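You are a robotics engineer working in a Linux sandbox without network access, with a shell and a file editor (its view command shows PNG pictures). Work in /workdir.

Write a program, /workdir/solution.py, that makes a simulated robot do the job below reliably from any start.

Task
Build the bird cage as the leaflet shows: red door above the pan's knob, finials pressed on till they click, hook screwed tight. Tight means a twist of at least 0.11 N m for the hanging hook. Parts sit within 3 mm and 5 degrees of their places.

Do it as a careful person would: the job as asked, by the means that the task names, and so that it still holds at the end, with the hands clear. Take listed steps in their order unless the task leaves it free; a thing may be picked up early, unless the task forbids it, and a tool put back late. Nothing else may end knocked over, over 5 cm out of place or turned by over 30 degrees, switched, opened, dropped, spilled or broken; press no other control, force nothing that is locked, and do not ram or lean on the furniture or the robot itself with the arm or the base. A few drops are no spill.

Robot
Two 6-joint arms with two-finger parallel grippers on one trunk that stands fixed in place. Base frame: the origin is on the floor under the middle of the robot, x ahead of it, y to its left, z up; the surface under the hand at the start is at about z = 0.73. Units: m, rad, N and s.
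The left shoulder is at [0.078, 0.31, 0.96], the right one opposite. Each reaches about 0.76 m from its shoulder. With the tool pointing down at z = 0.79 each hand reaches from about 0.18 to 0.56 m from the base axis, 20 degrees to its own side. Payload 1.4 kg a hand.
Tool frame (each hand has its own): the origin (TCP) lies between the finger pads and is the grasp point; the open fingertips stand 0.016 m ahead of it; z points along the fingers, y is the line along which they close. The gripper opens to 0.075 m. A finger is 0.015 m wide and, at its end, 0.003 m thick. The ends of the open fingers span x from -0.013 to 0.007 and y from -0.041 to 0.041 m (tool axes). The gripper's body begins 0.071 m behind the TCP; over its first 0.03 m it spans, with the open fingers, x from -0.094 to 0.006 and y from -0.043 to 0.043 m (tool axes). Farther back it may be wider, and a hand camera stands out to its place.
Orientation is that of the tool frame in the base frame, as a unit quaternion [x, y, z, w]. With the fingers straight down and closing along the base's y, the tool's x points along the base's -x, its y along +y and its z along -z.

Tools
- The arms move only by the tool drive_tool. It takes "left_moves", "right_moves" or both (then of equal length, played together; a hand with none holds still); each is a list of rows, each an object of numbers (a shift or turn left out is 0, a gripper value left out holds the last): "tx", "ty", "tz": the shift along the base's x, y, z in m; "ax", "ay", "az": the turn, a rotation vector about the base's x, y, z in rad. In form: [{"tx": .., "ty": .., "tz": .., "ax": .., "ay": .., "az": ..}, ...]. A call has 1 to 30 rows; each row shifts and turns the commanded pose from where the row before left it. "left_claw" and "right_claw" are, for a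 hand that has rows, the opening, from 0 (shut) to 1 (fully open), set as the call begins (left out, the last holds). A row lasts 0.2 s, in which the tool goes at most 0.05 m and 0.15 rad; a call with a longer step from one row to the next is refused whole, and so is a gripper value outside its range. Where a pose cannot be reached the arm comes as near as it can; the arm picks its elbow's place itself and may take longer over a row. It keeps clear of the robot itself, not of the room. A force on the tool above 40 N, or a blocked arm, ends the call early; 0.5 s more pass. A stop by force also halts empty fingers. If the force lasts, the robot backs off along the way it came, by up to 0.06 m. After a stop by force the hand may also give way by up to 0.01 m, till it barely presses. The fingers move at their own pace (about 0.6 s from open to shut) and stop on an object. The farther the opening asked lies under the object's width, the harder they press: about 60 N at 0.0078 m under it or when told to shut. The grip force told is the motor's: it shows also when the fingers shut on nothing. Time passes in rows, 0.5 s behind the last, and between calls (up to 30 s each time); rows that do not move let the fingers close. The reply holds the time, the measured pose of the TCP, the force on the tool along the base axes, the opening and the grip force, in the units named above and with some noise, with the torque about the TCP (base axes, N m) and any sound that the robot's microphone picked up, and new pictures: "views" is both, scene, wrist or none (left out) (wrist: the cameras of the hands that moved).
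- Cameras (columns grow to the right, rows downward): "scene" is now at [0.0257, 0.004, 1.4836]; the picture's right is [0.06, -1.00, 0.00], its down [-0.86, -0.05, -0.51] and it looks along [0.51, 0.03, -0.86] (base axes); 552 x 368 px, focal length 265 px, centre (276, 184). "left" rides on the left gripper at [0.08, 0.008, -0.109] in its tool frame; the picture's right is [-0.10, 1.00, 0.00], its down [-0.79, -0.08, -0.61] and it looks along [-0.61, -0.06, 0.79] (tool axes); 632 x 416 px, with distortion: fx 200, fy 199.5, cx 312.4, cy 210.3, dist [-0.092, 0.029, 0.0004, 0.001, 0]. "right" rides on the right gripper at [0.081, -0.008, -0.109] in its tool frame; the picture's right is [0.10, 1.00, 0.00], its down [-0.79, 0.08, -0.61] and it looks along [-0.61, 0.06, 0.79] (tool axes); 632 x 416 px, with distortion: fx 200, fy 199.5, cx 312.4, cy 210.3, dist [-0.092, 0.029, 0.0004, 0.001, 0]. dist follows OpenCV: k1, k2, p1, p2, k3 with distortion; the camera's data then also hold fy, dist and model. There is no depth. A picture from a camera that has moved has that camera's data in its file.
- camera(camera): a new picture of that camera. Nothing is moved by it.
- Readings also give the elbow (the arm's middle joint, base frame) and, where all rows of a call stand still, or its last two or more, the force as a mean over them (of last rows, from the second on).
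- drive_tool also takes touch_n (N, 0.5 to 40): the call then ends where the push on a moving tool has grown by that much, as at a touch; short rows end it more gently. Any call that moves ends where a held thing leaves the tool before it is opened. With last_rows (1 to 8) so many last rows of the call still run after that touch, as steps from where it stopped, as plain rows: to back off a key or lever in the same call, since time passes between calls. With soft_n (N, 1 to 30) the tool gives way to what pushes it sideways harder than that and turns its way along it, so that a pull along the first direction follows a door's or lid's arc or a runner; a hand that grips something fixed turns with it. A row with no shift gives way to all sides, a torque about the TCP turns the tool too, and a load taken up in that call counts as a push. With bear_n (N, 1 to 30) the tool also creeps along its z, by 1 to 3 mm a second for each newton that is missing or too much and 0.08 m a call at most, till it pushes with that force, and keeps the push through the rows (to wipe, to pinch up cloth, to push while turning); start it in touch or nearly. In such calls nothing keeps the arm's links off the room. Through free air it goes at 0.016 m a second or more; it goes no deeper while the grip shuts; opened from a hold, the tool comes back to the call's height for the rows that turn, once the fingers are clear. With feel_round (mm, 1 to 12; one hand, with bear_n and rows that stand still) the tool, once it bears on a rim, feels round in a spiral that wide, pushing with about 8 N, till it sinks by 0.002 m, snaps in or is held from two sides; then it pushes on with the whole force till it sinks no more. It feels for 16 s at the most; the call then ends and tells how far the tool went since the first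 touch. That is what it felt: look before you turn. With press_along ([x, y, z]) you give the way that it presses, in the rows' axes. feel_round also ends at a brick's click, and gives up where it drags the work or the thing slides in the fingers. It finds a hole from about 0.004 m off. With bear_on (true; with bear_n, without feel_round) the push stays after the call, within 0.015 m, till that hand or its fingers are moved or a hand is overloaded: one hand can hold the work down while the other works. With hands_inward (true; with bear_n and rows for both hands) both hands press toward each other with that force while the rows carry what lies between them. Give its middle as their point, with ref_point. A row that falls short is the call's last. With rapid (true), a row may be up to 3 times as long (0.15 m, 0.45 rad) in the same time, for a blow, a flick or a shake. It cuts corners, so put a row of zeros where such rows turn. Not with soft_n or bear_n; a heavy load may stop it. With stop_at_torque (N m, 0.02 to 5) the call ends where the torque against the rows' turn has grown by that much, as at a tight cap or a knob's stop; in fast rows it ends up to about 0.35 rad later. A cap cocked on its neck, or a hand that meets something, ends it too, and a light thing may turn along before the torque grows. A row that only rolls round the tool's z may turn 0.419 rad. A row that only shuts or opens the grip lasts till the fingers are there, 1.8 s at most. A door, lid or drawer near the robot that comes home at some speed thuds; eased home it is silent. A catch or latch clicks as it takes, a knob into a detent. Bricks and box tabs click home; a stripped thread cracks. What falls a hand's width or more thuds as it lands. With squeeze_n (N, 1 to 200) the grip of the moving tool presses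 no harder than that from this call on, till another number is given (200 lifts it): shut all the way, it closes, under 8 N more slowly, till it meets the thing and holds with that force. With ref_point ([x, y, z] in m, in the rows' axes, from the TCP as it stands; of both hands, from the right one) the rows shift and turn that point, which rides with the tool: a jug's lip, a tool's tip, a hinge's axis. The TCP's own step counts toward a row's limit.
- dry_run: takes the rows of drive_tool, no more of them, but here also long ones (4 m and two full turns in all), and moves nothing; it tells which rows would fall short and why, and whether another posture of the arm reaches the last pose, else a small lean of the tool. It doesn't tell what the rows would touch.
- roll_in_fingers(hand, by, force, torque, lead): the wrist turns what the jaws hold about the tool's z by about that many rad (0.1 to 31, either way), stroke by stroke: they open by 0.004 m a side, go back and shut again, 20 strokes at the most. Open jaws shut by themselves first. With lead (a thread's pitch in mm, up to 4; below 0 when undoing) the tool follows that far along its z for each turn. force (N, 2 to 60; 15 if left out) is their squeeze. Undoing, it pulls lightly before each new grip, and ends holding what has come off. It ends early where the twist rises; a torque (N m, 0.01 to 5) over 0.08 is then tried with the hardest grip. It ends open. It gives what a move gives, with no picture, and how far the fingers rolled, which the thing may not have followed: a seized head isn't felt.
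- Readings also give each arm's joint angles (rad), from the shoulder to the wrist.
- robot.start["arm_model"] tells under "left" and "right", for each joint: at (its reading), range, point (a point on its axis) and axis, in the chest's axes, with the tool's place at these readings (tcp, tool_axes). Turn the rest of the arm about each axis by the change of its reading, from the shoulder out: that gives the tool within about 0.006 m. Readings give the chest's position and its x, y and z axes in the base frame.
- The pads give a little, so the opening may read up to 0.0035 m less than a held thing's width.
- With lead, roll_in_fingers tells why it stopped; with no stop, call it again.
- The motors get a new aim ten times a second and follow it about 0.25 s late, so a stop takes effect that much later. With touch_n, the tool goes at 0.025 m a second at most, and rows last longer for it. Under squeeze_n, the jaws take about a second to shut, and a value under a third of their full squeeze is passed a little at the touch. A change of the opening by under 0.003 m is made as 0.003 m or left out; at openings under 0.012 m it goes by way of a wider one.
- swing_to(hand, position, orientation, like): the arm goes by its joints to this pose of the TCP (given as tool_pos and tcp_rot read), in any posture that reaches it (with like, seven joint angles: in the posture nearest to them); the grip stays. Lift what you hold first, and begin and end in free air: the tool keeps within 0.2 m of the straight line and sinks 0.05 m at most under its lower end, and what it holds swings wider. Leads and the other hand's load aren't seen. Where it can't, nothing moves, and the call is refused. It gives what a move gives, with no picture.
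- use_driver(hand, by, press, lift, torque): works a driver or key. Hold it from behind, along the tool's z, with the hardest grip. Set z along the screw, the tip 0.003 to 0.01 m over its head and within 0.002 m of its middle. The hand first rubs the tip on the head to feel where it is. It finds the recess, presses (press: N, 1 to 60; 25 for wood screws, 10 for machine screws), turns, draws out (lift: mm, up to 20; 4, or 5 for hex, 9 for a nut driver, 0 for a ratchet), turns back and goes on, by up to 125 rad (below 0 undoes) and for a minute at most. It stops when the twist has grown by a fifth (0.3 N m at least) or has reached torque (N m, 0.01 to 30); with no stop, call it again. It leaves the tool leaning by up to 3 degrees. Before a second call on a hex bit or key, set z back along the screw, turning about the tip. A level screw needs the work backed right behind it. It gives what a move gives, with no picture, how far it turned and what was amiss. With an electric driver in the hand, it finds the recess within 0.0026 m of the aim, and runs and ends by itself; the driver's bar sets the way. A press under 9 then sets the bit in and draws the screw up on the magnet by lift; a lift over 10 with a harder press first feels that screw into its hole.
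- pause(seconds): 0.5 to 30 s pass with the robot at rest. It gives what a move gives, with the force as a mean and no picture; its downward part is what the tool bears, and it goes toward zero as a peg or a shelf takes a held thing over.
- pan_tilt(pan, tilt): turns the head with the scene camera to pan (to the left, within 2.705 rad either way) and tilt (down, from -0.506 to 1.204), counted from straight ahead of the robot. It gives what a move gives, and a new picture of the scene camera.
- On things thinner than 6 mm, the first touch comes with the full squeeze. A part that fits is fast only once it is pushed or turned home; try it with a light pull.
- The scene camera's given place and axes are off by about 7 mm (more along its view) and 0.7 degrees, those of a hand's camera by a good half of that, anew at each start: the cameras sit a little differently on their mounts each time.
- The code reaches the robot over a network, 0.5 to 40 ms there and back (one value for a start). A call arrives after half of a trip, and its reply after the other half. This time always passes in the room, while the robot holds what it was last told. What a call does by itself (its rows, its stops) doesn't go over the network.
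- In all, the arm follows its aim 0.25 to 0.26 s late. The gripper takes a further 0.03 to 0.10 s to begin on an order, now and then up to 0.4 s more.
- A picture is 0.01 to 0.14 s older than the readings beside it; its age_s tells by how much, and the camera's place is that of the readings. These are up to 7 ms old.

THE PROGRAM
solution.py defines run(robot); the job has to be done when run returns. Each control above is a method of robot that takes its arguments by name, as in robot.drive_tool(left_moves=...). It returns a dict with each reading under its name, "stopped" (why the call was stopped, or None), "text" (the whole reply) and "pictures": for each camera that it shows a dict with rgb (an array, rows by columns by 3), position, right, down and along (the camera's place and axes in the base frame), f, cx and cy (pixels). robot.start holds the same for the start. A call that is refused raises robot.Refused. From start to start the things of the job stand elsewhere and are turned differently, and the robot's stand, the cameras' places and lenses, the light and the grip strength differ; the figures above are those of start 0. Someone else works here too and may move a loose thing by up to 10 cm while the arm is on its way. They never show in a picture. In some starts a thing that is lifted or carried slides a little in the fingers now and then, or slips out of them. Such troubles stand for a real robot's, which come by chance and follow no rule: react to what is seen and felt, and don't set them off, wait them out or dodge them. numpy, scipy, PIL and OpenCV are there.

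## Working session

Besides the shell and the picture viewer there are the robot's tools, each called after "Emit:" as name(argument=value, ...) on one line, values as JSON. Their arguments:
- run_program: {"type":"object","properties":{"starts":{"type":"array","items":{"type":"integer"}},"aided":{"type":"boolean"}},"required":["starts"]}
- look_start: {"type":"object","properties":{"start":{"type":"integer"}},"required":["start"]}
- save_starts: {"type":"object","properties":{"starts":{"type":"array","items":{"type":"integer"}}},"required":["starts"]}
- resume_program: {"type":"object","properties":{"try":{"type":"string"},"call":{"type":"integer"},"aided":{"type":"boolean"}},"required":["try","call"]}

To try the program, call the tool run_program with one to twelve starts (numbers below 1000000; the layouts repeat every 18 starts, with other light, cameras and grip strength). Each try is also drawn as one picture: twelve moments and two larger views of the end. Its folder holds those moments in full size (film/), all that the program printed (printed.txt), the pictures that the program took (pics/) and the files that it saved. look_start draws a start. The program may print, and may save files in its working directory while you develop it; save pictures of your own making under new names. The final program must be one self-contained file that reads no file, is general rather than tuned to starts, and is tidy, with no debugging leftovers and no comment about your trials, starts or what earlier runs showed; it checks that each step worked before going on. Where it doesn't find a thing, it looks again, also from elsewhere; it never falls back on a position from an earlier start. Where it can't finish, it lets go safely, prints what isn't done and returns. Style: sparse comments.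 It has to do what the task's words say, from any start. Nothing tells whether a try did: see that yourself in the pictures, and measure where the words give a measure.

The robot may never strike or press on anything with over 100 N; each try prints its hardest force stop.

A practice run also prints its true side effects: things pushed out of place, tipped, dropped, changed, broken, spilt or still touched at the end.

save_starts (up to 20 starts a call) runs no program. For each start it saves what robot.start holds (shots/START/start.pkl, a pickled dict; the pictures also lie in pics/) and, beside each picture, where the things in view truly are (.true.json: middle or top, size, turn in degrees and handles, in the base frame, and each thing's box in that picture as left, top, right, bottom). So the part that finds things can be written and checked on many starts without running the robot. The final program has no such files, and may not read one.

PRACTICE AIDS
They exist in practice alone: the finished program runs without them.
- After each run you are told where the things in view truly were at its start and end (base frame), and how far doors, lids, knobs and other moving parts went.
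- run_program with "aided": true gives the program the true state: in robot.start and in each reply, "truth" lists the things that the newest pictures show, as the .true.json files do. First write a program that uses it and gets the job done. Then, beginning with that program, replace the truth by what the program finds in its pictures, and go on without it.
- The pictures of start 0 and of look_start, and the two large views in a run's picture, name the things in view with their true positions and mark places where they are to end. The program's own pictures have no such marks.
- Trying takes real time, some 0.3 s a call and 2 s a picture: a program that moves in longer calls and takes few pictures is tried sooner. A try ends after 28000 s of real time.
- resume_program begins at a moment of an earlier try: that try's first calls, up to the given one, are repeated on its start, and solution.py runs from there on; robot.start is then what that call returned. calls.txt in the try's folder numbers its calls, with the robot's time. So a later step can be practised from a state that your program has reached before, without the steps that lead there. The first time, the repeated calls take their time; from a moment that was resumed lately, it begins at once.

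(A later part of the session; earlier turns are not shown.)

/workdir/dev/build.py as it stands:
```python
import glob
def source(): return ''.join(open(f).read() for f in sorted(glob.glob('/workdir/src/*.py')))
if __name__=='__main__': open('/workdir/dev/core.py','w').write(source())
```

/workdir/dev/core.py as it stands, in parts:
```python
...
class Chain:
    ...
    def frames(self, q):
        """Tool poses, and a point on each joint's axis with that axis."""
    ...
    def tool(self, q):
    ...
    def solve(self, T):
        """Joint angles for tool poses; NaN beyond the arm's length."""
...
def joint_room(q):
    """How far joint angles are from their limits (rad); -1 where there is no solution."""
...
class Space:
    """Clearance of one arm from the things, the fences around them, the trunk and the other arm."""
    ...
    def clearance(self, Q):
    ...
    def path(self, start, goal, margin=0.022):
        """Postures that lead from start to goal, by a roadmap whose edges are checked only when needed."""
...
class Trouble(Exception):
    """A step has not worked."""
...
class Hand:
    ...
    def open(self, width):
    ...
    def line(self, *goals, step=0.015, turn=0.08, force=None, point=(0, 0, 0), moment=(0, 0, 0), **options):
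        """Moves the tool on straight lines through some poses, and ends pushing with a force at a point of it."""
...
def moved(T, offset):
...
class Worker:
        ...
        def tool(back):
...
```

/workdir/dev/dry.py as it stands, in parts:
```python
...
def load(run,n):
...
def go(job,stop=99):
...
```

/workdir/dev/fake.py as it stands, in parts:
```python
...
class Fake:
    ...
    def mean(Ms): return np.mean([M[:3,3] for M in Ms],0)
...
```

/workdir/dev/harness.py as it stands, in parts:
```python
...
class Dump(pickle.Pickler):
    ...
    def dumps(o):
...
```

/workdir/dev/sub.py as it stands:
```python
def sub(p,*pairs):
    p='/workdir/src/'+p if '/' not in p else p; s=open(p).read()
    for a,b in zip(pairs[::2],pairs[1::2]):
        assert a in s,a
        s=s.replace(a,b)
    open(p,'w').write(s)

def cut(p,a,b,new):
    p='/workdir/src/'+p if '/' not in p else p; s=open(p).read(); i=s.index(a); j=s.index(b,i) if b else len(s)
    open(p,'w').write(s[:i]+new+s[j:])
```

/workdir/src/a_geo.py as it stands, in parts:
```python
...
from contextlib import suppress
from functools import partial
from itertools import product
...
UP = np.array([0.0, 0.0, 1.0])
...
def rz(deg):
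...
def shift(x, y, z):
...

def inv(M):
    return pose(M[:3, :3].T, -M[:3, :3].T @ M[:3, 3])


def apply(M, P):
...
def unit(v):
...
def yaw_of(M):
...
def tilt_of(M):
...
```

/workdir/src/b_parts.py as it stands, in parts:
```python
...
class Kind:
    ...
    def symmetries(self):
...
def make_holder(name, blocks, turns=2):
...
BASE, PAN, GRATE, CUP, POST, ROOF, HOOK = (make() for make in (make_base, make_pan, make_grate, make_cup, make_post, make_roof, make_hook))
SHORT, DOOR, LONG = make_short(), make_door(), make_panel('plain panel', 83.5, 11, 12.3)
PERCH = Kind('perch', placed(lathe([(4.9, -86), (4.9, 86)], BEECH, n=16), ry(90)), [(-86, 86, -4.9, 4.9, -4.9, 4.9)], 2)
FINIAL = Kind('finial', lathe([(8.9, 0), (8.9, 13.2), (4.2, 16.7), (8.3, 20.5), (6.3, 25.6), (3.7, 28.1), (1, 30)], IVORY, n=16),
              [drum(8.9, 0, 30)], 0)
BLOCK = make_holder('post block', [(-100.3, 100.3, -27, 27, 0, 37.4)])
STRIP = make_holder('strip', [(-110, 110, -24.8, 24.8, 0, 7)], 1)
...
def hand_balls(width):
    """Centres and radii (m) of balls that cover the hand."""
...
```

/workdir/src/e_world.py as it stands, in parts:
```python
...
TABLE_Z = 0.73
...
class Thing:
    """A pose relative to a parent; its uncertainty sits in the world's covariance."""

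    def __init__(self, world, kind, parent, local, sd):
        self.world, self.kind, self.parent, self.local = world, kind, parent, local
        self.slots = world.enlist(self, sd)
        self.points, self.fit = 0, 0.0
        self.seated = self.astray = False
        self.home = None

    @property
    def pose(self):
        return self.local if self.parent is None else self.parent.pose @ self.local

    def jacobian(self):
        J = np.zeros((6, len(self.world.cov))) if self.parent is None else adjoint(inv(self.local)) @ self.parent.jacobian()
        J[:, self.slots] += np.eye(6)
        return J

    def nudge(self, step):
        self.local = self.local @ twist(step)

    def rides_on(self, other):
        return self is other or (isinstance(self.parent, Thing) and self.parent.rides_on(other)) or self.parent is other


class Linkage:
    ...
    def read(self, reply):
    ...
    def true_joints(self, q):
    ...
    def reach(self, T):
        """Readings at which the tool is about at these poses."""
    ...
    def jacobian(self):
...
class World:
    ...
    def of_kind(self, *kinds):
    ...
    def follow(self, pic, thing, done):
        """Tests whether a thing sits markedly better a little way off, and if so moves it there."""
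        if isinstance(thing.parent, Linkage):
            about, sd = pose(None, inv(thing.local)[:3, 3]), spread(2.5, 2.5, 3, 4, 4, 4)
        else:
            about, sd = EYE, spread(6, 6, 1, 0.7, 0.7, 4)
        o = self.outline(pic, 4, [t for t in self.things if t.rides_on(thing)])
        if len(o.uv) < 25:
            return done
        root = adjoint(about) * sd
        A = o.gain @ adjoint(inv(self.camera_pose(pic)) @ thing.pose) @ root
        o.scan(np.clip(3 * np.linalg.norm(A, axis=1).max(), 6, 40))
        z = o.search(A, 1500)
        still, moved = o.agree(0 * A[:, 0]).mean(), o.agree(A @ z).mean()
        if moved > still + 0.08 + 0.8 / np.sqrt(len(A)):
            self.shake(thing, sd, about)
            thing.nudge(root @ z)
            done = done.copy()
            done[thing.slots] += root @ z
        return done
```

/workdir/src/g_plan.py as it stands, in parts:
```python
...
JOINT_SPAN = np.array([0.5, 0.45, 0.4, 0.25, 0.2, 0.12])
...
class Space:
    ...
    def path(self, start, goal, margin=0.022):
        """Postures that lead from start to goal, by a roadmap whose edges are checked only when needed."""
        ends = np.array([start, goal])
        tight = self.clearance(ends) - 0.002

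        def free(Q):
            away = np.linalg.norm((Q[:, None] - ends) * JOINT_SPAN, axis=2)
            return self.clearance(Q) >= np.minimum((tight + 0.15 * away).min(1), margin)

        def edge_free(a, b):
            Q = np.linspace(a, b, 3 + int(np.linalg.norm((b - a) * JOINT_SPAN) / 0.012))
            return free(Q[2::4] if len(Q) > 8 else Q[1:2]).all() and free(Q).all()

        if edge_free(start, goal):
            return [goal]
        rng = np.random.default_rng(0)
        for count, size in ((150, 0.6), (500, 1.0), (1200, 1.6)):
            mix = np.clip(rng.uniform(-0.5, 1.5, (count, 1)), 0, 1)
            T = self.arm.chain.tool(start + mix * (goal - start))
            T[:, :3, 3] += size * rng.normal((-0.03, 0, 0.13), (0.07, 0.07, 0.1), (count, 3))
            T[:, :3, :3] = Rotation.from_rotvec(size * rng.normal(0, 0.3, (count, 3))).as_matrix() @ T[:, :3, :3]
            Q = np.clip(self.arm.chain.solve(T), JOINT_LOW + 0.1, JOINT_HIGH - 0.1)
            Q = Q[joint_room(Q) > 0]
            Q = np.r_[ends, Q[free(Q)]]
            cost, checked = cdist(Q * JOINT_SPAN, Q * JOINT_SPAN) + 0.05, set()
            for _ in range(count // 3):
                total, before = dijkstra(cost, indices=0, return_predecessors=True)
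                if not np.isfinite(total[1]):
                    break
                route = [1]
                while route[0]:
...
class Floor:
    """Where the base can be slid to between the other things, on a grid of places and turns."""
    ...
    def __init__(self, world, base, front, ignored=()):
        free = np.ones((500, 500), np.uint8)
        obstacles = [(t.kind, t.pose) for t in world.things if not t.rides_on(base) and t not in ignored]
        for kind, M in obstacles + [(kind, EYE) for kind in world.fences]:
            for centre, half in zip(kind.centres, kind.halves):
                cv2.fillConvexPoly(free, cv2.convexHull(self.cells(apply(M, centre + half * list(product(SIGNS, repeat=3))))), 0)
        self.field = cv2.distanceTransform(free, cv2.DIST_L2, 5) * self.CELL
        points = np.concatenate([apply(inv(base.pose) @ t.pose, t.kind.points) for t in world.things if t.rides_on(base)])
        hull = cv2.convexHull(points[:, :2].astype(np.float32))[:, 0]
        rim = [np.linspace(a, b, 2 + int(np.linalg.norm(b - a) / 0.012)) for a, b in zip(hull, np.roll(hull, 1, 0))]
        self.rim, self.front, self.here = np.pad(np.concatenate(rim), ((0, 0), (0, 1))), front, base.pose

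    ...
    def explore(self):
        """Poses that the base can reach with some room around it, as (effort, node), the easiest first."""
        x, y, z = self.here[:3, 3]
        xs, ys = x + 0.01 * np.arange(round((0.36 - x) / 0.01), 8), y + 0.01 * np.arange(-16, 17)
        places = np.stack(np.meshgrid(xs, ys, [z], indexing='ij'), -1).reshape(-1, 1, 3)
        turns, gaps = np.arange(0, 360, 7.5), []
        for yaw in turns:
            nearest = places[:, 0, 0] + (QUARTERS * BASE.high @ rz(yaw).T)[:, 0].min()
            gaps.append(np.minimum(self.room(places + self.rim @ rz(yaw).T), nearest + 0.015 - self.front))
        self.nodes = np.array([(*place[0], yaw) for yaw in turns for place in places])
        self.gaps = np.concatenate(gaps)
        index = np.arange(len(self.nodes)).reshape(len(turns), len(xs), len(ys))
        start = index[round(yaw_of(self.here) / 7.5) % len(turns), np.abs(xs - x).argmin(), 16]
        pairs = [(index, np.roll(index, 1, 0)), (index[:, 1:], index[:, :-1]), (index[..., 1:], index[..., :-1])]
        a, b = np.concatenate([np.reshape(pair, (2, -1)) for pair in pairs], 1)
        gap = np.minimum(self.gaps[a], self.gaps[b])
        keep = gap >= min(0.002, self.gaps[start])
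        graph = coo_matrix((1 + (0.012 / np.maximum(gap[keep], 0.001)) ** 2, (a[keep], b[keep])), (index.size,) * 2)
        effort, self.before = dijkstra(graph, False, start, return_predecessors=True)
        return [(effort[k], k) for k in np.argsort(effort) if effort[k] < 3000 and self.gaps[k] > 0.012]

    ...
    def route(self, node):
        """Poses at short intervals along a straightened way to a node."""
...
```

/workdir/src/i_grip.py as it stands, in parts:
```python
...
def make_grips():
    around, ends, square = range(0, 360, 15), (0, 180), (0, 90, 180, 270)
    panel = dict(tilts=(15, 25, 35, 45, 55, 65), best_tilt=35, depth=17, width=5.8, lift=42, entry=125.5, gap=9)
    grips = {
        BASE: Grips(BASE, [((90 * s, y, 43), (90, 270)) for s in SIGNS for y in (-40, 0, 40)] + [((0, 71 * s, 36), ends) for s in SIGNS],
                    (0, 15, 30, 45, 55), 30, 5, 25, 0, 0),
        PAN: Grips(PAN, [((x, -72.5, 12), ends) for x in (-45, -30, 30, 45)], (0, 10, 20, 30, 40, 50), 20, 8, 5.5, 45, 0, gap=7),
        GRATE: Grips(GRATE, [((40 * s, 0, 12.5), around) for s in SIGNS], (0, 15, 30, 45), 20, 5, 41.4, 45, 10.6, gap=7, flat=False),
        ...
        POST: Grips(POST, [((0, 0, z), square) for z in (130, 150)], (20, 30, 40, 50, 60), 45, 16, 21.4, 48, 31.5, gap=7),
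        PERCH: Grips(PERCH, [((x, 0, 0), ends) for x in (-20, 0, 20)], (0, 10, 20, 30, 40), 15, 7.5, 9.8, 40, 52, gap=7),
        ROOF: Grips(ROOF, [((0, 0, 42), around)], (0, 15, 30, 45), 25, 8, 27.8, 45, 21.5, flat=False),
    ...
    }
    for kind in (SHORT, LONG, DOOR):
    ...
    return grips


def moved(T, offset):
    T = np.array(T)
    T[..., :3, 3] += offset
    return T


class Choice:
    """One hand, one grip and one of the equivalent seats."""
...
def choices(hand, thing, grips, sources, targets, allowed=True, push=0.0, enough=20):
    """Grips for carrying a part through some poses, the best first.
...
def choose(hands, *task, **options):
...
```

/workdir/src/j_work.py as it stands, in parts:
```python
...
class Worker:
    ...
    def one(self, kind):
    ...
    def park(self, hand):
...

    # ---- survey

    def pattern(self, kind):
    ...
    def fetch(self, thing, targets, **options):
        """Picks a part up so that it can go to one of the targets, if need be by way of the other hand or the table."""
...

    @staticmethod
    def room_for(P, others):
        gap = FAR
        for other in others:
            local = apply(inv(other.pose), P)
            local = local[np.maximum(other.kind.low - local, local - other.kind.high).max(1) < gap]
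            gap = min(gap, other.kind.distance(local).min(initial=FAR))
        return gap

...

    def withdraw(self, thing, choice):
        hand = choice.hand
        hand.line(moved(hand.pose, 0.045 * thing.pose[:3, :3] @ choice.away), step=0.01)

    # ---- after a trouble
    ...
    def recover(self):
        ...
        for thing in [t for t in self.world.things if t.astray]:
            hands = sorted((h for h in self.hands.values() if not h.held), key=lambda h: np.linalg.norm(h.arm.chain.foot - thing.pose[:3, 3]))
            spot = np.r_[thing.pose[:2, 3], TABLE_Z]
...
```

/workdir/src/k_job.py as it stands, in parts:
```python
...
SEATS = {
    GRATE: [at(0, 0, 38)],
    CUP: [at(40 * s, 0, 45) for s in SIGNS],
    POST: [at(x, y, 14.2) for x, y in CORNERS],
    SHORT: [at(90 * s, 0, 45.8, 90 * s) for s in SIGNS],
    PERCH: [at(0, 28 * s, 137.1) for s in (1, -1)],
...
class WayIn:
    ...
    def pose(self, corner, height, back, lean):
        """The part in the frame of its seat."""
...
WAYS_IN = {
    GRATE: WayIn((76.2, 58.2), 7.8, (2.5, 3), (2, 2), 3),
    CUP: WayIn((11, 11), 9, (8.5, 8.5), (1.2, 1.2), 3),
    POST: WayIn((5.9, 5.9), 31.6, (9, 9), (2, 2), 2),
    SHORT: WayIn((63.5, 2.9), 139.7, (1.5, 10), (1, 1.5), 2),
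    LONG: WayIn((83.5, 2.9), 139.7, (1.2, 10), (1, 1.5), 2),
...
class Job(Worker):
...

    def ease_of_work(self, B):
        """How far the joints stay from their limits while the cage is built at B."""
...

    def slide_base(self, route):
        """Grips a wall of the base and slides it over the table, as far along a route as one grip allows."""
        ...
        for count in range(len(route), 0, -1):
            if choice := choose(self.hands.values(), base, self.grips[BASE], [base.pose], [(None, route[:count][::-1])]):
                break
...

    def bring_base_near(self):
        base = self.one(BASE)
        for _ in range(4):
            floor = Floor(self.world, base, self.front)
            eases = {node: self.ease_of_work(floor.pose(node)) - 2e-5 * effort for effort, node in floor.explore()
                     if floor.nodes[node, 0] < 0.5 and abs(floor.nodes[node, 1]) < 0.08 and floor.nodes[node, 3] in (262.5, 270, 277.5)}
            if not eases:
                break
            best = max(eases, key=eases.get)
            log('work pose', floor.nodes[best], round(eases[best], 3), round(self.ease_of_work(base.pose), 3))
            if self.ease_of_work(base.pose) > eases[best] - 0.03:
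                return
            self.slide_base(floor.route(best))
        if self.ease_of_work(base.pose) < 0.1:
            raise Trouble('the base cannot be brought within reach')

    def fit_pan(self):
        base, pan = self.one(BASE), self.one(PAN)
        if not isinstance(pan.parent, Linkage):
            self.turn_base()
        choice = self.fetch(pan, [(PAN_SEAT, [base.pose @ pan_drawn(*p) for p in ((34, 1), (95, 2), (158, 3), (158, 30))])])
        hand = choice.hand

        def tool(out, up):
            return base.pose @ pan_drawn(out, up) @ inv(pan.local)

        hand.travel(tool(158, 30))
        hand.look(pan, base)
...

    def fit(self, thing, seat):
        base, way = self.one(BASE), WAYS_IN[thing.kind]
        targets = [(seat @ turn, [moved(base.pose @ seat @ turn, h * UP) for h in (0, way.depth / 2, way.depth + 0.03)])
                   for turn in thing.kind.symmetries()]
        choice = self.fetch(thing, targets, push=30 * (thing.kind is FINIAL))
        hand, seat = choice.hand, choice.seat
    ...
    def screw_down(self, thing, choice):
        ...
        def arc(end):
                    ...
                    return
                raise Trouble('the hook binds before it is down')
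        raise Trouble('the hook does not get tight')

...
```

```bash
        loose = [t for t in self.world.of_kind(kind) if not t.seated]
        thing = min(loose, key=lambda t: (t.home is None, abs(t.pose[1, 3])))
        {PERCH: self.fit_perch, HOOK: self.fit_hook}.get(kind, self.fit)(thing, seat)

    def inspect(self):
        """A last look at the pan, the one part that nothing holds in its place."""
        base, pan = self.one(BASE), self.one(PAN)
        self.world.shake(pan, spread(0, 2, 0, 0, 0, 0))
        for hand in self.hands.values():
            self.park(hand)
        for hand in self.hands.values():
            if self.view(hand, apply(pan.pose, PAN.centres[-2:]), 0.2, 40):
                hand.look(base, pan)
                self.park(hand)
                break
        log('last pan', mmdeg(self.off_seat(pan, PAN_SEAT)), pan.fit)
        if self.off_seat(pan, PAN_SEAT)[1] < -0.002:
            self.push_pan()
            for hand in self.hands.values():
                self.park(hand)

    def steps(self):
        yield 'finding the kit', self.survey
        yield 'the pan', self.fit_pan
        yield 'bringing the base within reach', self.bring_base_near
        yield 'pushing the pan home', self.push_pan
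        for kind, seats in SEATS.items():
            for k, seat in enumerate(seats):
                yield f'{kind.name} {k + 1} of {len(seats)}', partial(self.fit_next, kind, seat)
        yield 'the last check', self.inspect

    def attempt(self, step):
        for tries_left in range(3, -1, -1):
            try:
                if tries_left < 3:
                    self.recover()
                return step()
            except Trouble as trouble:
                log('TROUBLE', trouble)
                checkpoint(self, 'trouble')
                if not tries_left:
                    raise

    def give_up(self):
        """Puts back what the hands hold and takes them clear."""
        for hand in self.hands.values():
            with suppress(Trouble):
                if hand.held:
                    self.set_down(hand.held, hand.choice, *hand.held.home)
            with suppress(Trouble):
                if hand.held:
                    hand.line(moved(hand.pose, (TABLE_Z - hand.held.pose[2, 3]) * UP), step=0.005, touch_n=3)
            with suppress(Trouble):
                hand.open(OPEN_WIDTH)
                self.park(hand)


def run(robot):
    job = Job(robot)
    steps = list(job.steps())
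    for k, (_, step) in enumerate(steps):
        try:
            job.attempt(step)
        except Trouble as trouble:
            job.give_up()
            print(f'Stopped: {trouble}. Not done: ' + ', '.join(name for name, _ in steps[k:]))
            return
    print('The bird cage is built.')
E
python3 - <<'E'
import sys; sys.path.insert(0,'/workdir/dev')
from sub import *
cut('k_job.py',"def level(M):",None,open('/tmp/k_tail.py').read())
sub('k_job.py',"QUARTERS = np.array([(a, b, 0) for a in SIGNS for b in SIGNS])\n","","    HOOK: WayIn((1, 1), 10.7),\n","","PAN_SEAT = at(0, -12.2, 7.2)\n","PAN_SEAT = at(0, -12.2, 7.2)\nBOSS_TOP, STUD_TOP, PITCH = 46.8, 57.8, 1.0\nTIGHT = 0.25\n",
"        if not pan.rides_on(self.world.table) and not isinstance(pan.parent, Linkage):\n            return\n","","at(0, 0, 0) @ inv(world.table.pose)","inv(world.table.pose)","    onlooker = None\n\n    # ---- base","    onlooker = screwing = None\n\n    # ---- base")
sub('a_geo.py',"from functools","from contextlib import suppress\nfrom functools")
sub('/workdir/dev/harness.py',"        if not hasattr(h,'strain'): h.strain=np.zeros(6)\n","""        if not hasattr(h,'strain'): h.strain=np.zeros(6)
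        if not hasattr(h,'held'): h.held=h.choice=None; h.grip_width=0
    for t in job.world.things:
        if not hasattr(t,'home'): t.home=None; t.astray=False
""")
sub('/workdir/dev/dry.py',"for k,step in enumerate(job.steps()):","for k,(name,step) in enumerate(job.steps()):","def drive(self,rows,width=None,**k):","def drive(self,rows,width=None,**k):\n    self.torque=np.array([0,0,.3]); self.rig.heard='heard: snap'","Hand.look=lambda self,*w:None","Hand.look=look","JOB=[None]\n","JOB=[None]\ndef look(self,*w):\n    for t in self.world.things: t.fit,t.points=1,50\n",
"    if width is not None: self.arm.width=width\n    return True\ndef drive","    if width is not None: self.arm.width=width\n    self.rig.heard='heard: snap'\n    return not('stop_at_torque' in k and JOB[0].one(HOOK).local[2,3]<.0475)\ndef drive")
sub('/workdir/solution.py',"for k,step in enumerate(job.steps()):","for k,(name,step) in enumerate(job.steps()):","step(); job.k","job.k=k; job.attempt(step); job.k","def run(robot):","def run(robot):")
E
cat > dev/alldry.py <<'E'
import sys; sys.path.insert(0,'/workdir/dev')
from dry import *
for s in eval(sys.argv[1]):
    job=load('fake',s); out=[]; core.log=lambda *a:out.append(a); t=time.time()
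    import io,contextlib
    try:
        with contextlib.redirect_stdout(io.StringIO()): go(job,int(sys.argv[2]) if len(sys.argv)>2 else 99)
        res='ok'
    except Trouble as e: res=f'FAIL step {job.k}: {e}'
    B=job.one(BASE).pose
    fits=[a for a in out if a[0]=='fit']
    print(s,res,'%.0fs'%(time.time()-t),'base',(B[:2,3]*1000).round(),round(yaw_of(B)),'ease %.2f'%job.ease_of_work(B),'slides',sum(a[0]=='slid' for a in out),'picks',len(fits),'relays',sum(a[0]=='relay' for a in out),'low',[(a[1],float(a[3])) for a in fits if a[3]<-0.2],flush=True)
E
python3 dev/alldry.py "[4,2,9]"
```

```text
4 FAIL step 22: out of reach for the right hand 27s base [364.   2.] -90 ease 0.57 slides 6 picks 20 relays 1 low []
2 FAIL step 22: no grip takes the hook to its place 30s base [426.  61.] -90 ease 0.23 slides 14 picks 19 relays 1 low [('plain panel', -0.22), ('finial', -0.4)]
9 FAIL step 22: out of reach for the right hand 29s base [388. -16.] -90 ease 0.53 slides 4 picks 21 relays 1 low []
```

```bash
cd /workdir && python3 dev/dry.py fake 4 2>&1 | tail -22 | cut -c1-200
```

```text
screw [ 0.   0.  47.4] -90 1 False
screw [ 0.   0.  47.3] -150 1 True
tight [ 0.   0.  47.3] 0.3
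Traceback (most recent call last):
  File "/workdir/dev/dry.py", line 33, in <module>
    if __name__=='__main__': go(load(sys.argv[1],int(sys.argv[2])))
                             ~~^^^^^^^^^^^^^^^^^^^^^^^^^^^^^^^^^^^^
  File "/workdir/dev/dry.py", line 32, in go
    t=time.time(); S['rows']=0; step(); job.k=k+1; print('-- step',k,'%.1fs'%(time.time()-t),'rows',S['rows'])
                                ~~~~^^
  File "/workdir/dev/core.py", line 2295, in fit_next
    {PERCH: self.fit_perch, HOOK: self.fit_hook}.get(kind, self.fit)(thing, seat)
    ~~~~~~~~~~~~~~~~~~~~~~~~~~~~~~~~~~~~~~~~~~~~~~~~~~~~~~~~~~~~~~~~^^^^^^^^^^^^^
  File "/workdir/dev/core.py", line 2205, in fit_hook
    self.withdraw(thing, self.screwing)
    ~~~~~~~~~~~~~^^^^^^^^^^^^^^^^^^^^^^
  File "/workdir/dev/core.py", line 1809, in withdraw
    hand.line(moved(hand.pose, 0.045 * thing.pose[:3, :3] @ choice.away), step=0.01)
    ~~~~~~~~~^^^^^^^^^^^^^^^^^^^^^^^^^^^^^^^^^^^^^^^^^^^^^^^^^^^^^^^^^^^^^^^^^^^^^^^
  File "/workdir/dev/core.py", line 1396, in line
    raise Trouble(f'out of reach for the {self.side} hand')
core.Trouble: out of reach for the right hand
```

```bash
cd /workdir && python3 - <<'E'
import sys,re; sys.path.insert(0,'/workdir/dev')
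from sub import *
sub('j_work.py',"""    def withdraw(self, thing, choice):
        hand = choice.hand
        hand.line(moved(hand.pose, 0.045 * thing.pose[:3, :3] @ choice.away), step=0.01)
""","""    @staticmethod
    def withdraw(choice):
        hand = choice.hand
        away = hand.pose[:3, :3] @ choice.pose[:3, :3].T @ choice.away
        for distance in (0.045, 0.03, 0.015):
            with suppress(Trouble):
                return hand.line(moved(hand.pose, distance * away), step=0.01)
""")
for f in ('j_work.py','k_job.py'):
    s=open('src/'+f).read(); s=re.sub(r'withdraw\((thing|base), ',r'withdraw(',s); open('src/'+f,'w').write(s)
sub('k_job.py',"                    return\n                raise Trouble('the hook binds","                    return hand.line(*arc(middle), turn=0.13)\n                raise Trouble('the hook binds")
E
(python3 dev/alldry.py "range(0,9)" > /tmp/a.txt 2>&1 &  sleep 3; python3 dev/alldry.py "range(9,18)" > /tmp/b.txt 2>&1; wait); cat /tmp/a.txt /tmp/b.txt | cut -c1-220
```

```text
0 FAIL step 22: no grip takes the hook to its place 42s base [412.  50.] -82 ease 0.41 slides 6 picks 19 relays 1 low [('finial', -0.22)]
1 FAIL step 11: no grip takes the short panel to its place 15s base [442.  70.] -90 ease 0.15 slides 3 picks 8 relays 0 low []
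2 FAIL step 22: no grip takes the hook to its place 36s base [426.  61.] -90 ease 0.23 slides 14 picks 19 relays 1 low [('plain panel', -0.22), ('finial', -0.4)]
3 FAIL step 22: no grip takes the hook to its place 41s base [432.  70.] -90 ease 0.17 slides 3 picks 20 relays 0 low [('plain panel', -0.26), ('finial', -0.47)]
4 ok 41s base [364.   2.] -90 ease 0.57 slides 6 picks 20 relays 1 low []
5 ok 34s base [362.  50.] -83 ease 0.55 slides 5 picks 20 relays 1 low []
6 FAIL step 8: no clear way for the left hand 16s base [392.  30.] -83 ease 0.55 slides 5 picks 6 relays 0 low []
7 ok 27s base [392.  60.] -83 ease 0.45 slides 5 picks 20 relays 1 low []
8 FAIL step 10: no clear way for the right hand 10s base [362. -60.] -98 ease 0.49 slides 5 picks 8 relays 0 low []
9 ok 39s base [388. -16.] -90 ease 0.53 slides 4 picks 21 relays 1 low []
10 FAIL step 13: no grip takes the perch to its place 13s base [372.   0.] -90 ease 0.57 slides 6 picks 10 relays 1 low []
11 FAIL step 11: no clear way for the left hand 20s base [362.  50.] -83 ease 0.55 slides 5 picks 9 relays 0 low []
12 FAIL step 13: no grip takes the perch to its place 16s base [362. -10.] -90 ease 0.54 slides 5 picks 10 relays 1 low []
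13 FAIL step 2: the base cannot be brought within reach 2s base [492. 130.] -90 ease -1.03 slides 0 picks 1 relays 0 low []
14 FAIL step 11: no clear way for the left hand 24s base [362.  50.] -83 ease 0.55 slides 6 picks 9 relays 0 low []
15 FAIL step 11: no clear way for the left hand 39s base [392. -20.] -90 ease 0.51 slides 6 picks 9 relays 0 low []
16 ok 36s base [362. -30.] -97 ease 0.50 slides 5 picks 20 relays 1 low []
17 FAIL step 22: no grip takes the hook to its place 41s base [432.  50.] -83 ease 0.32 slides 6 picks 19 relays 1 low [('door panel', -0.51), ('finial', -0.29)]
```

```bash
cd /workdir && cat > dev/why.py <<'E'
import sys; sys.path.insert(0,'/workdir/dev')
from dry import *
import io,contextlib
def blame(space,q):
    out=[]; ob=space.obstacles; ot=space.other
    for o in ob:
        space.obstacles=[o]; space.other=None; g=space.clearance(q)[0]
        if g<0.02: out.append((o[0].name,round(g*1000,1)))
    space.obstacles=[]; space.other=ot; out.append(('arm/table',round(space.clearance(q)[0]*1000,1))); space.obstacles=ob; return out
_path=Space.path
def path(self,a,b,**k):
    r=_path(self,a,b,**k)
    if r is None: print('NO PATH',self.arm.side,'from',self.arm.chain.tool(a)[:3,3]*1000,np.round(a,2).tolist(),blame(self,a),'to',self.arm.chain.tool(b)[:3,3]*1000,np.round(b,2).tolist(),blame(self,b),file=sys.stderr)
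    return r
Space.path=path
if __name__=='__main__':
  for s in eval(sys.argv[1]):
    job=load('fake',s); out=[]; core.log=lambda *a:out.append(a)
    try:
        with contextlib.redirect_stdout(io.StringIO()): go(job)
    except Trouble as e:
        print(s,job.k,e,[a for a in out if a[0]=='fit'][-1],[f.name for f in traceback.extract_tb(e.__traceback__)][2:])
        open(f'/workdir/runs/fake/ck/{100+s}.pkl','wb').write(Dump.dumps((job,0,'fail')))
E
python3 dev/why.py "[6,8,11,14,15,10,12]" 2>&1 | cut -c1-420
```

```text
NO PATH left from [470.5 -29.9 916.7] [-0.57, 0.7, 1.2, 0.74, -0.51, 0.74] [('post', np.float64(7.6)), ('arm/table', np.float64(40.0))] to [342.6 230.2 913. ] [-0.3, -0.32, 2.48, 0.31, 0.16, -0.2] [('post', np.float64(7.6)), ('arm/table', np.float64(40.0))]
NO PATH right from [ 278.2 -160.3  916.7] [0.31, -0.26, 2.36, 0.69, 0.62, -1.01] [('post', np.float64(7.6)), ('arm/table', np.float64(40.0))] to [ 341.2 -300.1 1203. ] [0.0, -0.45, 1.55, 1.0, 0.0, 0.0] [('arm/table', np.float64(40.0))]
NO PATH left from [279.2 142.4 919.7] [-0.58, -0.08, 2.14, 0.85, -0.26, 0.83] [('post', np.float64(7.6)), ('arm/table', np.float64(40.0))] to [527.3 340.5 917. ] [0.07, 0.41, 1.66, 0.47, 0.08, -0.12] [('arm/table', np.float64(40.0))]
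NO PATH left from [278.2 150.3 916.7] [-0.36, -0.25, 2.36, 0.66, -0.6, 0.96] [('post', np.float64(7.6)), ('arm/table', np.float64(40.0))] to [492.1 297.6 917. ] [-0.01, 0.27, 1.84, 0.42, 0.02, -0.02] [('arm/table', np.float64(40.0))]
NO PATH left from [322.   90.4 916.7] [-0.48, 0.04, 2.1, 0.63, -0.61, 0.97] [('post', np.float64(7.6)), ('arm/table', np.float64(40.0))] to [488.4 220.2 917. ] [-0.25, 0.32, 1.77, 0.51, 0.3, -0.45] [('arm/table', np.float64(40.0))]
6 8 no clear way for the left hand ('fit', 'post', 'left', np.float64(0.24), 'tilt 40', array([  0.,   0., 130.]), np.float64(-90.00000000000001)) ['fit_next', 'fit', 'fetch', 'pick_up', 'take', 'travel', 'go']
8 10 no clear way for the right hand ('fit', 'post', 'left', np.float64(0.2), 'tilt 30', array([  0.,   0., 150.]), np.float64(180.0)) ['fit_next', 'fit', 'fetch', 'pick_up', 'park', 'go']
11 11 no clear way for the left hand ('fit', 'short panel', 'left', np.float64(0.25), 'tilt 35', array([-40.,   0., 132.]), np.float64(0.0)) ['fit_next', 'fit', 'fetch', 'pick_up', 'take', 'travel', 'go']
14 11 no clear way for the left hand ('fit', 'short panel', 'left', np.float64(0.25), 'tilt 35', array([-40.,   0., 132.]), np.float64(0.0)) ['fit_next', 'fit', 'fetch', 'pick_up', 'take', 'travel', 'go']
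15 11 no clear way for the left hand ('fit', 'short panel', 'left', np.float64(0.25), 'tilt 35', array([-40.,   0., 132.]), np.float64(0.0)) ['fit_next', 'fit', 'fetch', 'pick_up', 'take', 'travel', 'go']
10 13 no grip takes the perch to its place ('fit', 'short panel', 'left', np.float64(0.09), 'tilt 55', array([ 20.,   0., 132.]), np.float64(0.0)) ['fit_next', 'fit_perch', 'fetch', 'shift_on_table']
12 13 no grip takes the perch to its place ('fit', 'short panel', 'left', np.float64(0.06), 'tilt 55', array([ 20.,   0., 132.]), np.float64(0.0)) ['fit_next', 'fit_perch', 'fetch', 'shift_on_table']
```

```bash
cd /workdir && python3 - <<'E'
import sys,re; sys.path.insert(0,'/workdir/dev')
from sub import *
sub('g_plan.py',"""        def free(Q):
            away = np.linalg.norm((Q[:, None] - ends) * JOINT_SPAN, axis=2)
            return self.clearance(Q) >= np.minimum((tight + 0.15 * away).min(1), margin)
""","""        def free(Q):
            away = np.linalg.norm((Q[:, None] - ends) * JOINT_SPAN, axis=2)
            return self.clearance(Q) >= np.minimum((tight + widening * away).min(1), margin)
""","        tight = self.clearance(ends) - 0.002\n","        tight, widening = self.clearance(ends) - 0.002, 0.15\n",
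"""        for count, size in ((150, 0.6), (500, 1.0), (1200, 1.6)):
""","""        exits = [self.arm.reach(moved(T, d * unit(up * UP - back * T[:3, 2] * (1, 1, flat))))
                 for T in (self.arm.chain.tool(self.arm.true_joints(q)) for q in ends)
                 for d in (0.03, 0.06, 0.1) for up, back, flat in ((1, 0, 1), (1, 1, 1), (0, 1, 1), (0.01, 1, 0))]
        for count, size, widening in ((150, 0.6, 0.15), (200, 0.6, 0.03), (500, 1.0, 0.03), (1200, 1.6, 0)):
""","            Q = np.clip(self.arm.chain.solve(T), JOINT_LOW + 0.1, JOINT_HIGH - 0.1)\n","            Q = np.r_[exits, np.clip(self.arm.chain.solve(T), JOINT_LOW + 0.1, JOINT_HIGH - 0.1)]\n")
cut('i_grip.py',"def moved(T, offset):","class Choice","")
sub('a_geo.py',"def inv(M):","def moved(T, offset):\n    T = np.array(T)\n    T[..., :3, 3] += offset\n    return T\n\n\ndef inv(M):")
E
cat > dev/x1.py <<'E'
import sys; sys.path.insert(0,'/workdir/dev')
from why import *
for s in (110,112):
  job=load('fake',s); base=job.one(BASE); g=job.grips[PERCH]; h=job.hands['left']
  th=min(job.world.of_kind(PERCH),key=lambda t:abs(t.pose[1,3])); print(s,th.pose[:3,3]*1000,yaw_of(th.pose),yaw_of(base.pose))
  sp=Space(job.world,h.arm,g.opening,[th],np.zeros((0,3)),alone=True)
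  seat=SEATS[PERCH][0]
  ways = [[shift(0, 0, hh) @ seat for hh in (0, 0.018)] + [at(0, 0, z, yaw) for z in (156, 185, 230)] for yaw in (-20, 20)]
  for G,F in zip(g.poses,g.frames):
    q=h.arm.reach(th.pose@G)
    if joint_room(q)<0: continue
    r=[]
    for way in ways:
      for turn in PERCH.symmetries():
        Q=h.arm.reach(np.array([base.pose@X@turn@G for X in way]))
        if joint_room(Q).min()>0: r.append((float(joint_room(Q).min().round(2)),(sp.clearance(Q)*1000).round().tolist()))
    print(round(F[0,3]*1000),round(yaw_of(F)),round(180-tilt_of(G)),'%.2f'%joint_room(q),(sp.clearance(q)*1000).round(1),r)
E
python3 dev/x1.py
```

```text
110 [599.2 121.1 750.6] 4.999999999999996 -90.00000000000006
-20 0 20 0.17 [-12.8] [(0.2, [27.0, 31.0, 36.0, 40.0, 40.0]), (0.48, [27.0, 31.0, 36.0, 40.0, 40.0])]
-20 0 30 0.44 [-15.2] [(0.28, [12.0, 18.0, 30.0, 40.0, 40.0]), (0.72, [12.0, 18.0, 30.0, 40.0, 40.0])]
-20 0 40 0.70 [-16.1] [(0.35, [-2.0, 7.0, 19.0, 38.0, 40.0]), (0.81, [-2.0, 7.0, 19.0, 38.0, 40.0])]
0 0 20 0.04 [4.4] [(0.2, [28.0, 39.0, 28.0, 40.0, 40.0]), (0.45, [28.0, 39.0, 28.0, 40.0, 40.0])]
0 0 30 0.31 [-8.1] [(0.3, [25.0, 35.0, 21.0, 38.0, 40.0]), (0.7, [25.0, 35.0, 21.0, 38.0, 40.0])]
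0 0 40 0.58 [-14.2] [(0.39, [17.0, 23.0, 18.0, 29.0, 40.0]), (0.83, [17.0, 23.0, 18.0, 29.0, 40.0])]
20 0 30 0.19 [8.4] [(0.31, [8.0, 21.0, 13.0, 32.0, 40.0]), (0.61, [8.0, 21.0, 13.0, 32.0, 40.0])]
20 0 40 0.45 [1.4] [(0.42, [11.0, 13.0, 5.0, 18.0, 40.0]), (0.83, [11.0, 13.0, 5.0, 18.0, 40.0])]
112 [507.7 127.9 750.6] 12.000000000000004 -89.99999999999996
-20 0 0 0.24 [0.9] []
-20 0 10 0.49 [-3.1] [(0.12, [39.0, 40.0, 40.0, 40.0, 40.0]), (0.24, [39.0, 40.0, 40.0, 40.0, 40.0])]
-20 0 20 0.74 [-6.6] [(0.22, [27.0, 31.0, 36.0, 40.0, 40.0]), (0.49, [27.0, 31.0, 36.0, 40.0, 40.0])]
-20 0 30 1.00 [-22.] [(0.31, [12.0, 18.0, 30.0, 40.0, 40.0]), (0.73, [12.0, 18.0, 30.0, 40.0, 40.0])]
-20 0 40 0.90 [-26.7] [(0.39, [-2.0, 7.0, 19.0, 38.0, 40.0]), (0.8, [-2.0, 7.0, 19.0, 38.0, 40.0])]
0 0 0 0.12 [-2.6] []
0 0 10 0.37 [0.8] [(0.1, [28.0, 40.0, 40.0, 40.0, 40.0]), (0.18, [28.0, 40.0, 40.0, 40.0, 40.0])]
0 0 20 0.63 [-2.4] [(0.22, [28.0, 39.0, 28.0, 40.0, 40.0]), (0.46, [28.0, 39.0, 28.0, 40.0, 40.0])]
0 0 30 0.89 [-14.4] [(0.33, [25.0, 35.0, 21.0, 38.0, 40.0]), (0.72, [25.0, 35.0, 21.0, 38.0, 40.0])]
0 0 40 0.98 [-26.5] [(0.43, [17.0, 23.0, 18.0, 29.0, 40.0]), (0.84, [17.0, 23.0, 18.0, 29.0, 40.0])]
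20 0 0 0.01 [1.6] []
20 0 10 0.26 [-2.5] [(0.06, [23.0, 38.0, 40.0, 40.0, 40.0]), (0.1, [23.0, 38.0, 40.0, 40.0, 40.0])]
20 0 20 0.51 [-0.9] [(0.21, [19.0, 32.0, 26.0, 40.0, 40.0]), (0.35, [19.0, 32.0, 26.0, 40.0, 40.0])]
20 0 30 0.77 [-1.1] [(0.34, [8.0, 21.0, 13.0, 32.0, 40.0]), (0.62, [8.0, 21.0, 13.0, 32.0, 40.0])]
20 0 40 1.00 [-21.7] [(0.46, [11.0, 13.0, 5.0, 18.0, 40.0]), (0.86, [11.0, 13.0, 5.0, 18.0, 40.0])]
```

```bash
cd /workdir && python3 - <<'E'
import sys,re; sys.path.insert(0,'/workdir/dev')
from sub import *
sub('g_plan.py',"if not t.rides_on(base) and t not in ignored]","if not (t.rides_on(base) or t in ignored or t.in_hand)]",
"""        xs, ys = x + 0.01 * np.arange(round((0.36 - x) / 0.01), 8), y + 0.01 * np.arange(-16, 17)
""","""        xs, ys = np.arange(34, 70) / 100, np.arange(-20, 26) / 100
""","np.abs(xs - x).argmin(), 16]","np.abs(xs - x).argmin(), np.abs(ys - y).argmin()]")
sub('e_world.py',"    def jacobian(self):\n        J = np.zeros((6, len(self.world.cov))) if","    @property\n    def in_hand(self):\n        return isinstance(self.parent, Linkage)\n\n    def jacobian(self):\n        J = np.zeros((6, len(self.world.cov))) if","if isinstance(thing.parent, Linkage):","if thing.in_hand:")
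for f in ('j_work.py','k_job.py'):
    s=open('src/'+f).read(); s=re.sub(r'isinstance\((\w+)\.parent, Linkage\)',r'\1.in_hand',s); s=s.replace('choose(self.hands.values(),','choose(self.free_hands(),'); open('src/'+f,'w').write(s)
sub('j_work.py',"    # ---- survey\n","    def free_hands(self):\n        return [hand for hand in self.hands.values() if not hand.held]\n\n    # ---- survey\n",
"""        for hand in self.hands.values():
            if not hand.held:
                self.park(hand)
""","""        for hand in self.free_hands():
            self.park(hand)
""","sorted((h for h in self.hands.values() if not h.held), key","sorted(self.free_hands(), key")
sub('i_grip.py',"(0, 10, 20, 30, 40), 15, 7.5, 9.8","(10, 15, 20, 30, 40), 15, 7.5, 9.8")
cut('k_job.py',"    def ease_of_work(self, B):","    def slide_base(",'''    def pickups(self):
        """For the parts that are taken from beside the standing cage: balls that cover the hand at each good grip."""
        found = []
        for thing in self.world.of_kind(PERCH, ROOF):
            grips = self.grips[thing.kind]
            balls, sources = hand_balls(grips.opening), [(None, [thing.pose, moved(thing.pose, grips.lift * UP)])]
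            tools = [[thing.pose @ moved(c.pose, d * c.away) for d in (0, 0.05)]
                     for hand in self.hands.values() for c in choices(hand, thing, grips, [], sources, enough=8)]
            if tools:
                found.append((np.array([[apply(T, balls[:, :3]) for T in pair] for pair in tools]), balls[:, 3]))
        return found

    def ease_of_work(self, B, pickups):
        """How far the joints stay from their limits, and the hands from the cage, while it is built at B."""
        left, right = (self.hands[side].arm for side in ('left', 'right'))

        def rooms(arm, kind, seats, G):
            T = np.array([B @ seat @ G for seat in seats])
            return np.minimum(*(joint_room(arm.reach(moved(T, h * UP))) for h in (0, self.grips[kind].entry + 0.025)))

        def room(arm, kind, seats, heading=None):
            grips = self.grips[kind]
            return rooms(arm, kind, seats, grips.poses if heading is None else grips.poses[grips.frames[:, 0, 0] * heading > 0.5]).max()

        found = [room(left, POST, [seat]) for seat in SEATS[POST]] + [room(left, k, SEATS[k]) for k in (LONG, DOOR)]
        found += [room(right, FINIAL, [seat]) for seat in SEATS[FINIAL]] + [room(right, ROOF, SEATS[ROOF])]
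        found += [max(min(room(left, SHORT, [a], 1), room(right, SHORT, [b], -1)) for a, b in (SEATS[SHORT], SEATS[SHORT][::-1]))]
        swing = rooms(right, HOOK, [SEATS[HOOK][0] @ pose(rz(a)) for a in range(0, 360, 10)], self.grips[HOOK].poses[:3])
        found += [0.15 + np.minimum(swing, np.roll(swing, 13, 0)).max()]
        for P, radii in pickups:
            gaps = CAGE.distance(apply(inv(B), P.reshape(-1, 3))).reshape(P.shape[:-1]) - radii
            found.append(0.1 + 30 * min(gaps.min((1, 2)).max(), 0.02))
        return min(found) + 0.3 * np.mean(np.minimum(found, 0.4))

''')
cut('k_job.py',"    def bring_base_near(self):","    def fit_pan(",'''    def bring_base_near(self):
        """Slides the base to where both hands can work on it. If the grate lies in the way, one hand takes it early."""
        base, grate, pickups = self.one(BASE), self.one(GRATE), self.pickups()

        @cache
        def ease(x, y, z, yaw):
            fair = x < 0.5 and abs(y) < 0.09 and abs(yaw - 270) < 10
            return self.ease_of_work(pose(rz(yaw), (x, y, TABLE_Z)), pickups) if fair else -9

        def best(*ignored):
            floor = Floor(self.world, base, self.front, ignored)
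            eases = [(ease(*floor.nodes[node] * (1, 1, 0, 1)) - 2e-5 * effort, node) for effort, node in floor.explore()]
            return *max(eases, default=(-9, 0)), floor

        for _ in range(5):
            (gain, node, floor), (more, other, wider) = best(), best(grate)
            log('work pose', floor.nodes[node] * 1000, round(gain, 2), round(more, 2), round(self.ease_of_work(base.pose, pickups), 2))
            if more > gain + 0.08 and gain < 0.45:
                self.park(self.fetch(grate, self.targets(GRATE, SEATS[GRATE][0], wider.pose(other))).hand)
            elif gain > self.ease_of_work(base.pose, pickups) + 0.04:
                self.slide_base(floor.route(node))
            else:
                break
        if self.ease_of_work(base.pose, pickups) < 0.1:
            raise Trouble('the base cannot be brought within reach')

''')
sub('k_job.py',"""        targets = [(seat @ turn, [moved(base.pose @ seat @ turn, h * UP) for h in (0, way.depth / 2, way.depth + 0.03)])
                   for turn in thing.kind.symmetries()]
        choice = self.fetch(thing, targets, push""","""        choice = self.fetch(thing, self.targets(thing.kind, seat, base.pose), push""",
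"    def fit(self, thing, seat):","""    @staticmethod
    def targets(kind, seat, B):
        depth = WAYS_IN[kind].depth
        return [(seat @ turn, [moved(B @ seat @ turn, h * UP) for h in (0, depth / 2, depth + 0.03)]) for turn in kind.symmetries()]

    def fit(self, thing, seat):""")
sub('b_parts.py',"BLOCK = make_holder","CAGE = make_holder('cage', [(-103, 103, -83, 83, 0, 207)])\nBLOCK = make_holder")
sub('a_geo.py',"import partial","import cache, partial")
sub('/workdir/dev/alldry.py',"job.ease_of_work(B)","job.ease_of_work(B,[])","'relays'","'early' if fits[1][1]=='grate' and out.index(fits[1])<max(i for i,a in enumerate(out) if a[0]=='slid') else '','relays'")
s=open('dev/alldry.py').read().replace("out.index(fits[1])","min(i for i,a in enumerate(out) if a is fits[1])"); open('dev/alldry.py','w').write(s)
E
cat > dev/ad.sh <<'E'
(python3 dev/alldry.py "$1[0::2]" $2 > /tmp/a.txt 2>&1 &  sleep 3; python3 dev/alldry.py "$1[1::2]" $2 > /tmp/b.txt 2>&1; wait); cat /tmp/a.txt /tmp/b.txt | cut -c1-220 | sort -n
E
bash dev/ad.sh "range(18)"
```

```text
                                                                                                                                                                                               ~~~~^^^
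                                                                                                                                                                                               ~~~~^^^
    print(s,res,'%.0fs'%(time.time()-t),'base',(B[:2,3]*1000).round(),round(yaw_of(B)),'ease %.2f'%job.ease_of_work(B,[]),'slides',sum(a[0]=='slid' for a in out),'picks',len(fits),'early' if fits[1][1]=='grate' and min(i
    print(s,res,'%.0fs'%(time.time()-t),'base',(B[:2,3]*1000).round(),round(yaw_of(B)),'ease %.2f'%job.ease_of_work(B,[]),'slides',sum(a[0]=='slid' for a in out),'picks',len(fits),'early' if fits[1][1]=='grate' and min(i
  File "/workdir/dev/alldry.py", line 12, in <module>
  File "/workdir/dev/alldry.py", line 12, in <module>
IndexError: list index out of range
IndexError: list index out of range
Traceback (most recent call last):
Traceback (most recent call last):
1 FAIL step 3: no hand reaches the pan's knob 5s base [340.  50.] -83 ease 0.40 slides 5 picks 2 early relays 0 low []
3 FAIL step 3: no hand reaches the pan's knob 6s base [340.  40.] -83 ease 0.40 slides 5 picks 2 early relays 0 low []
```

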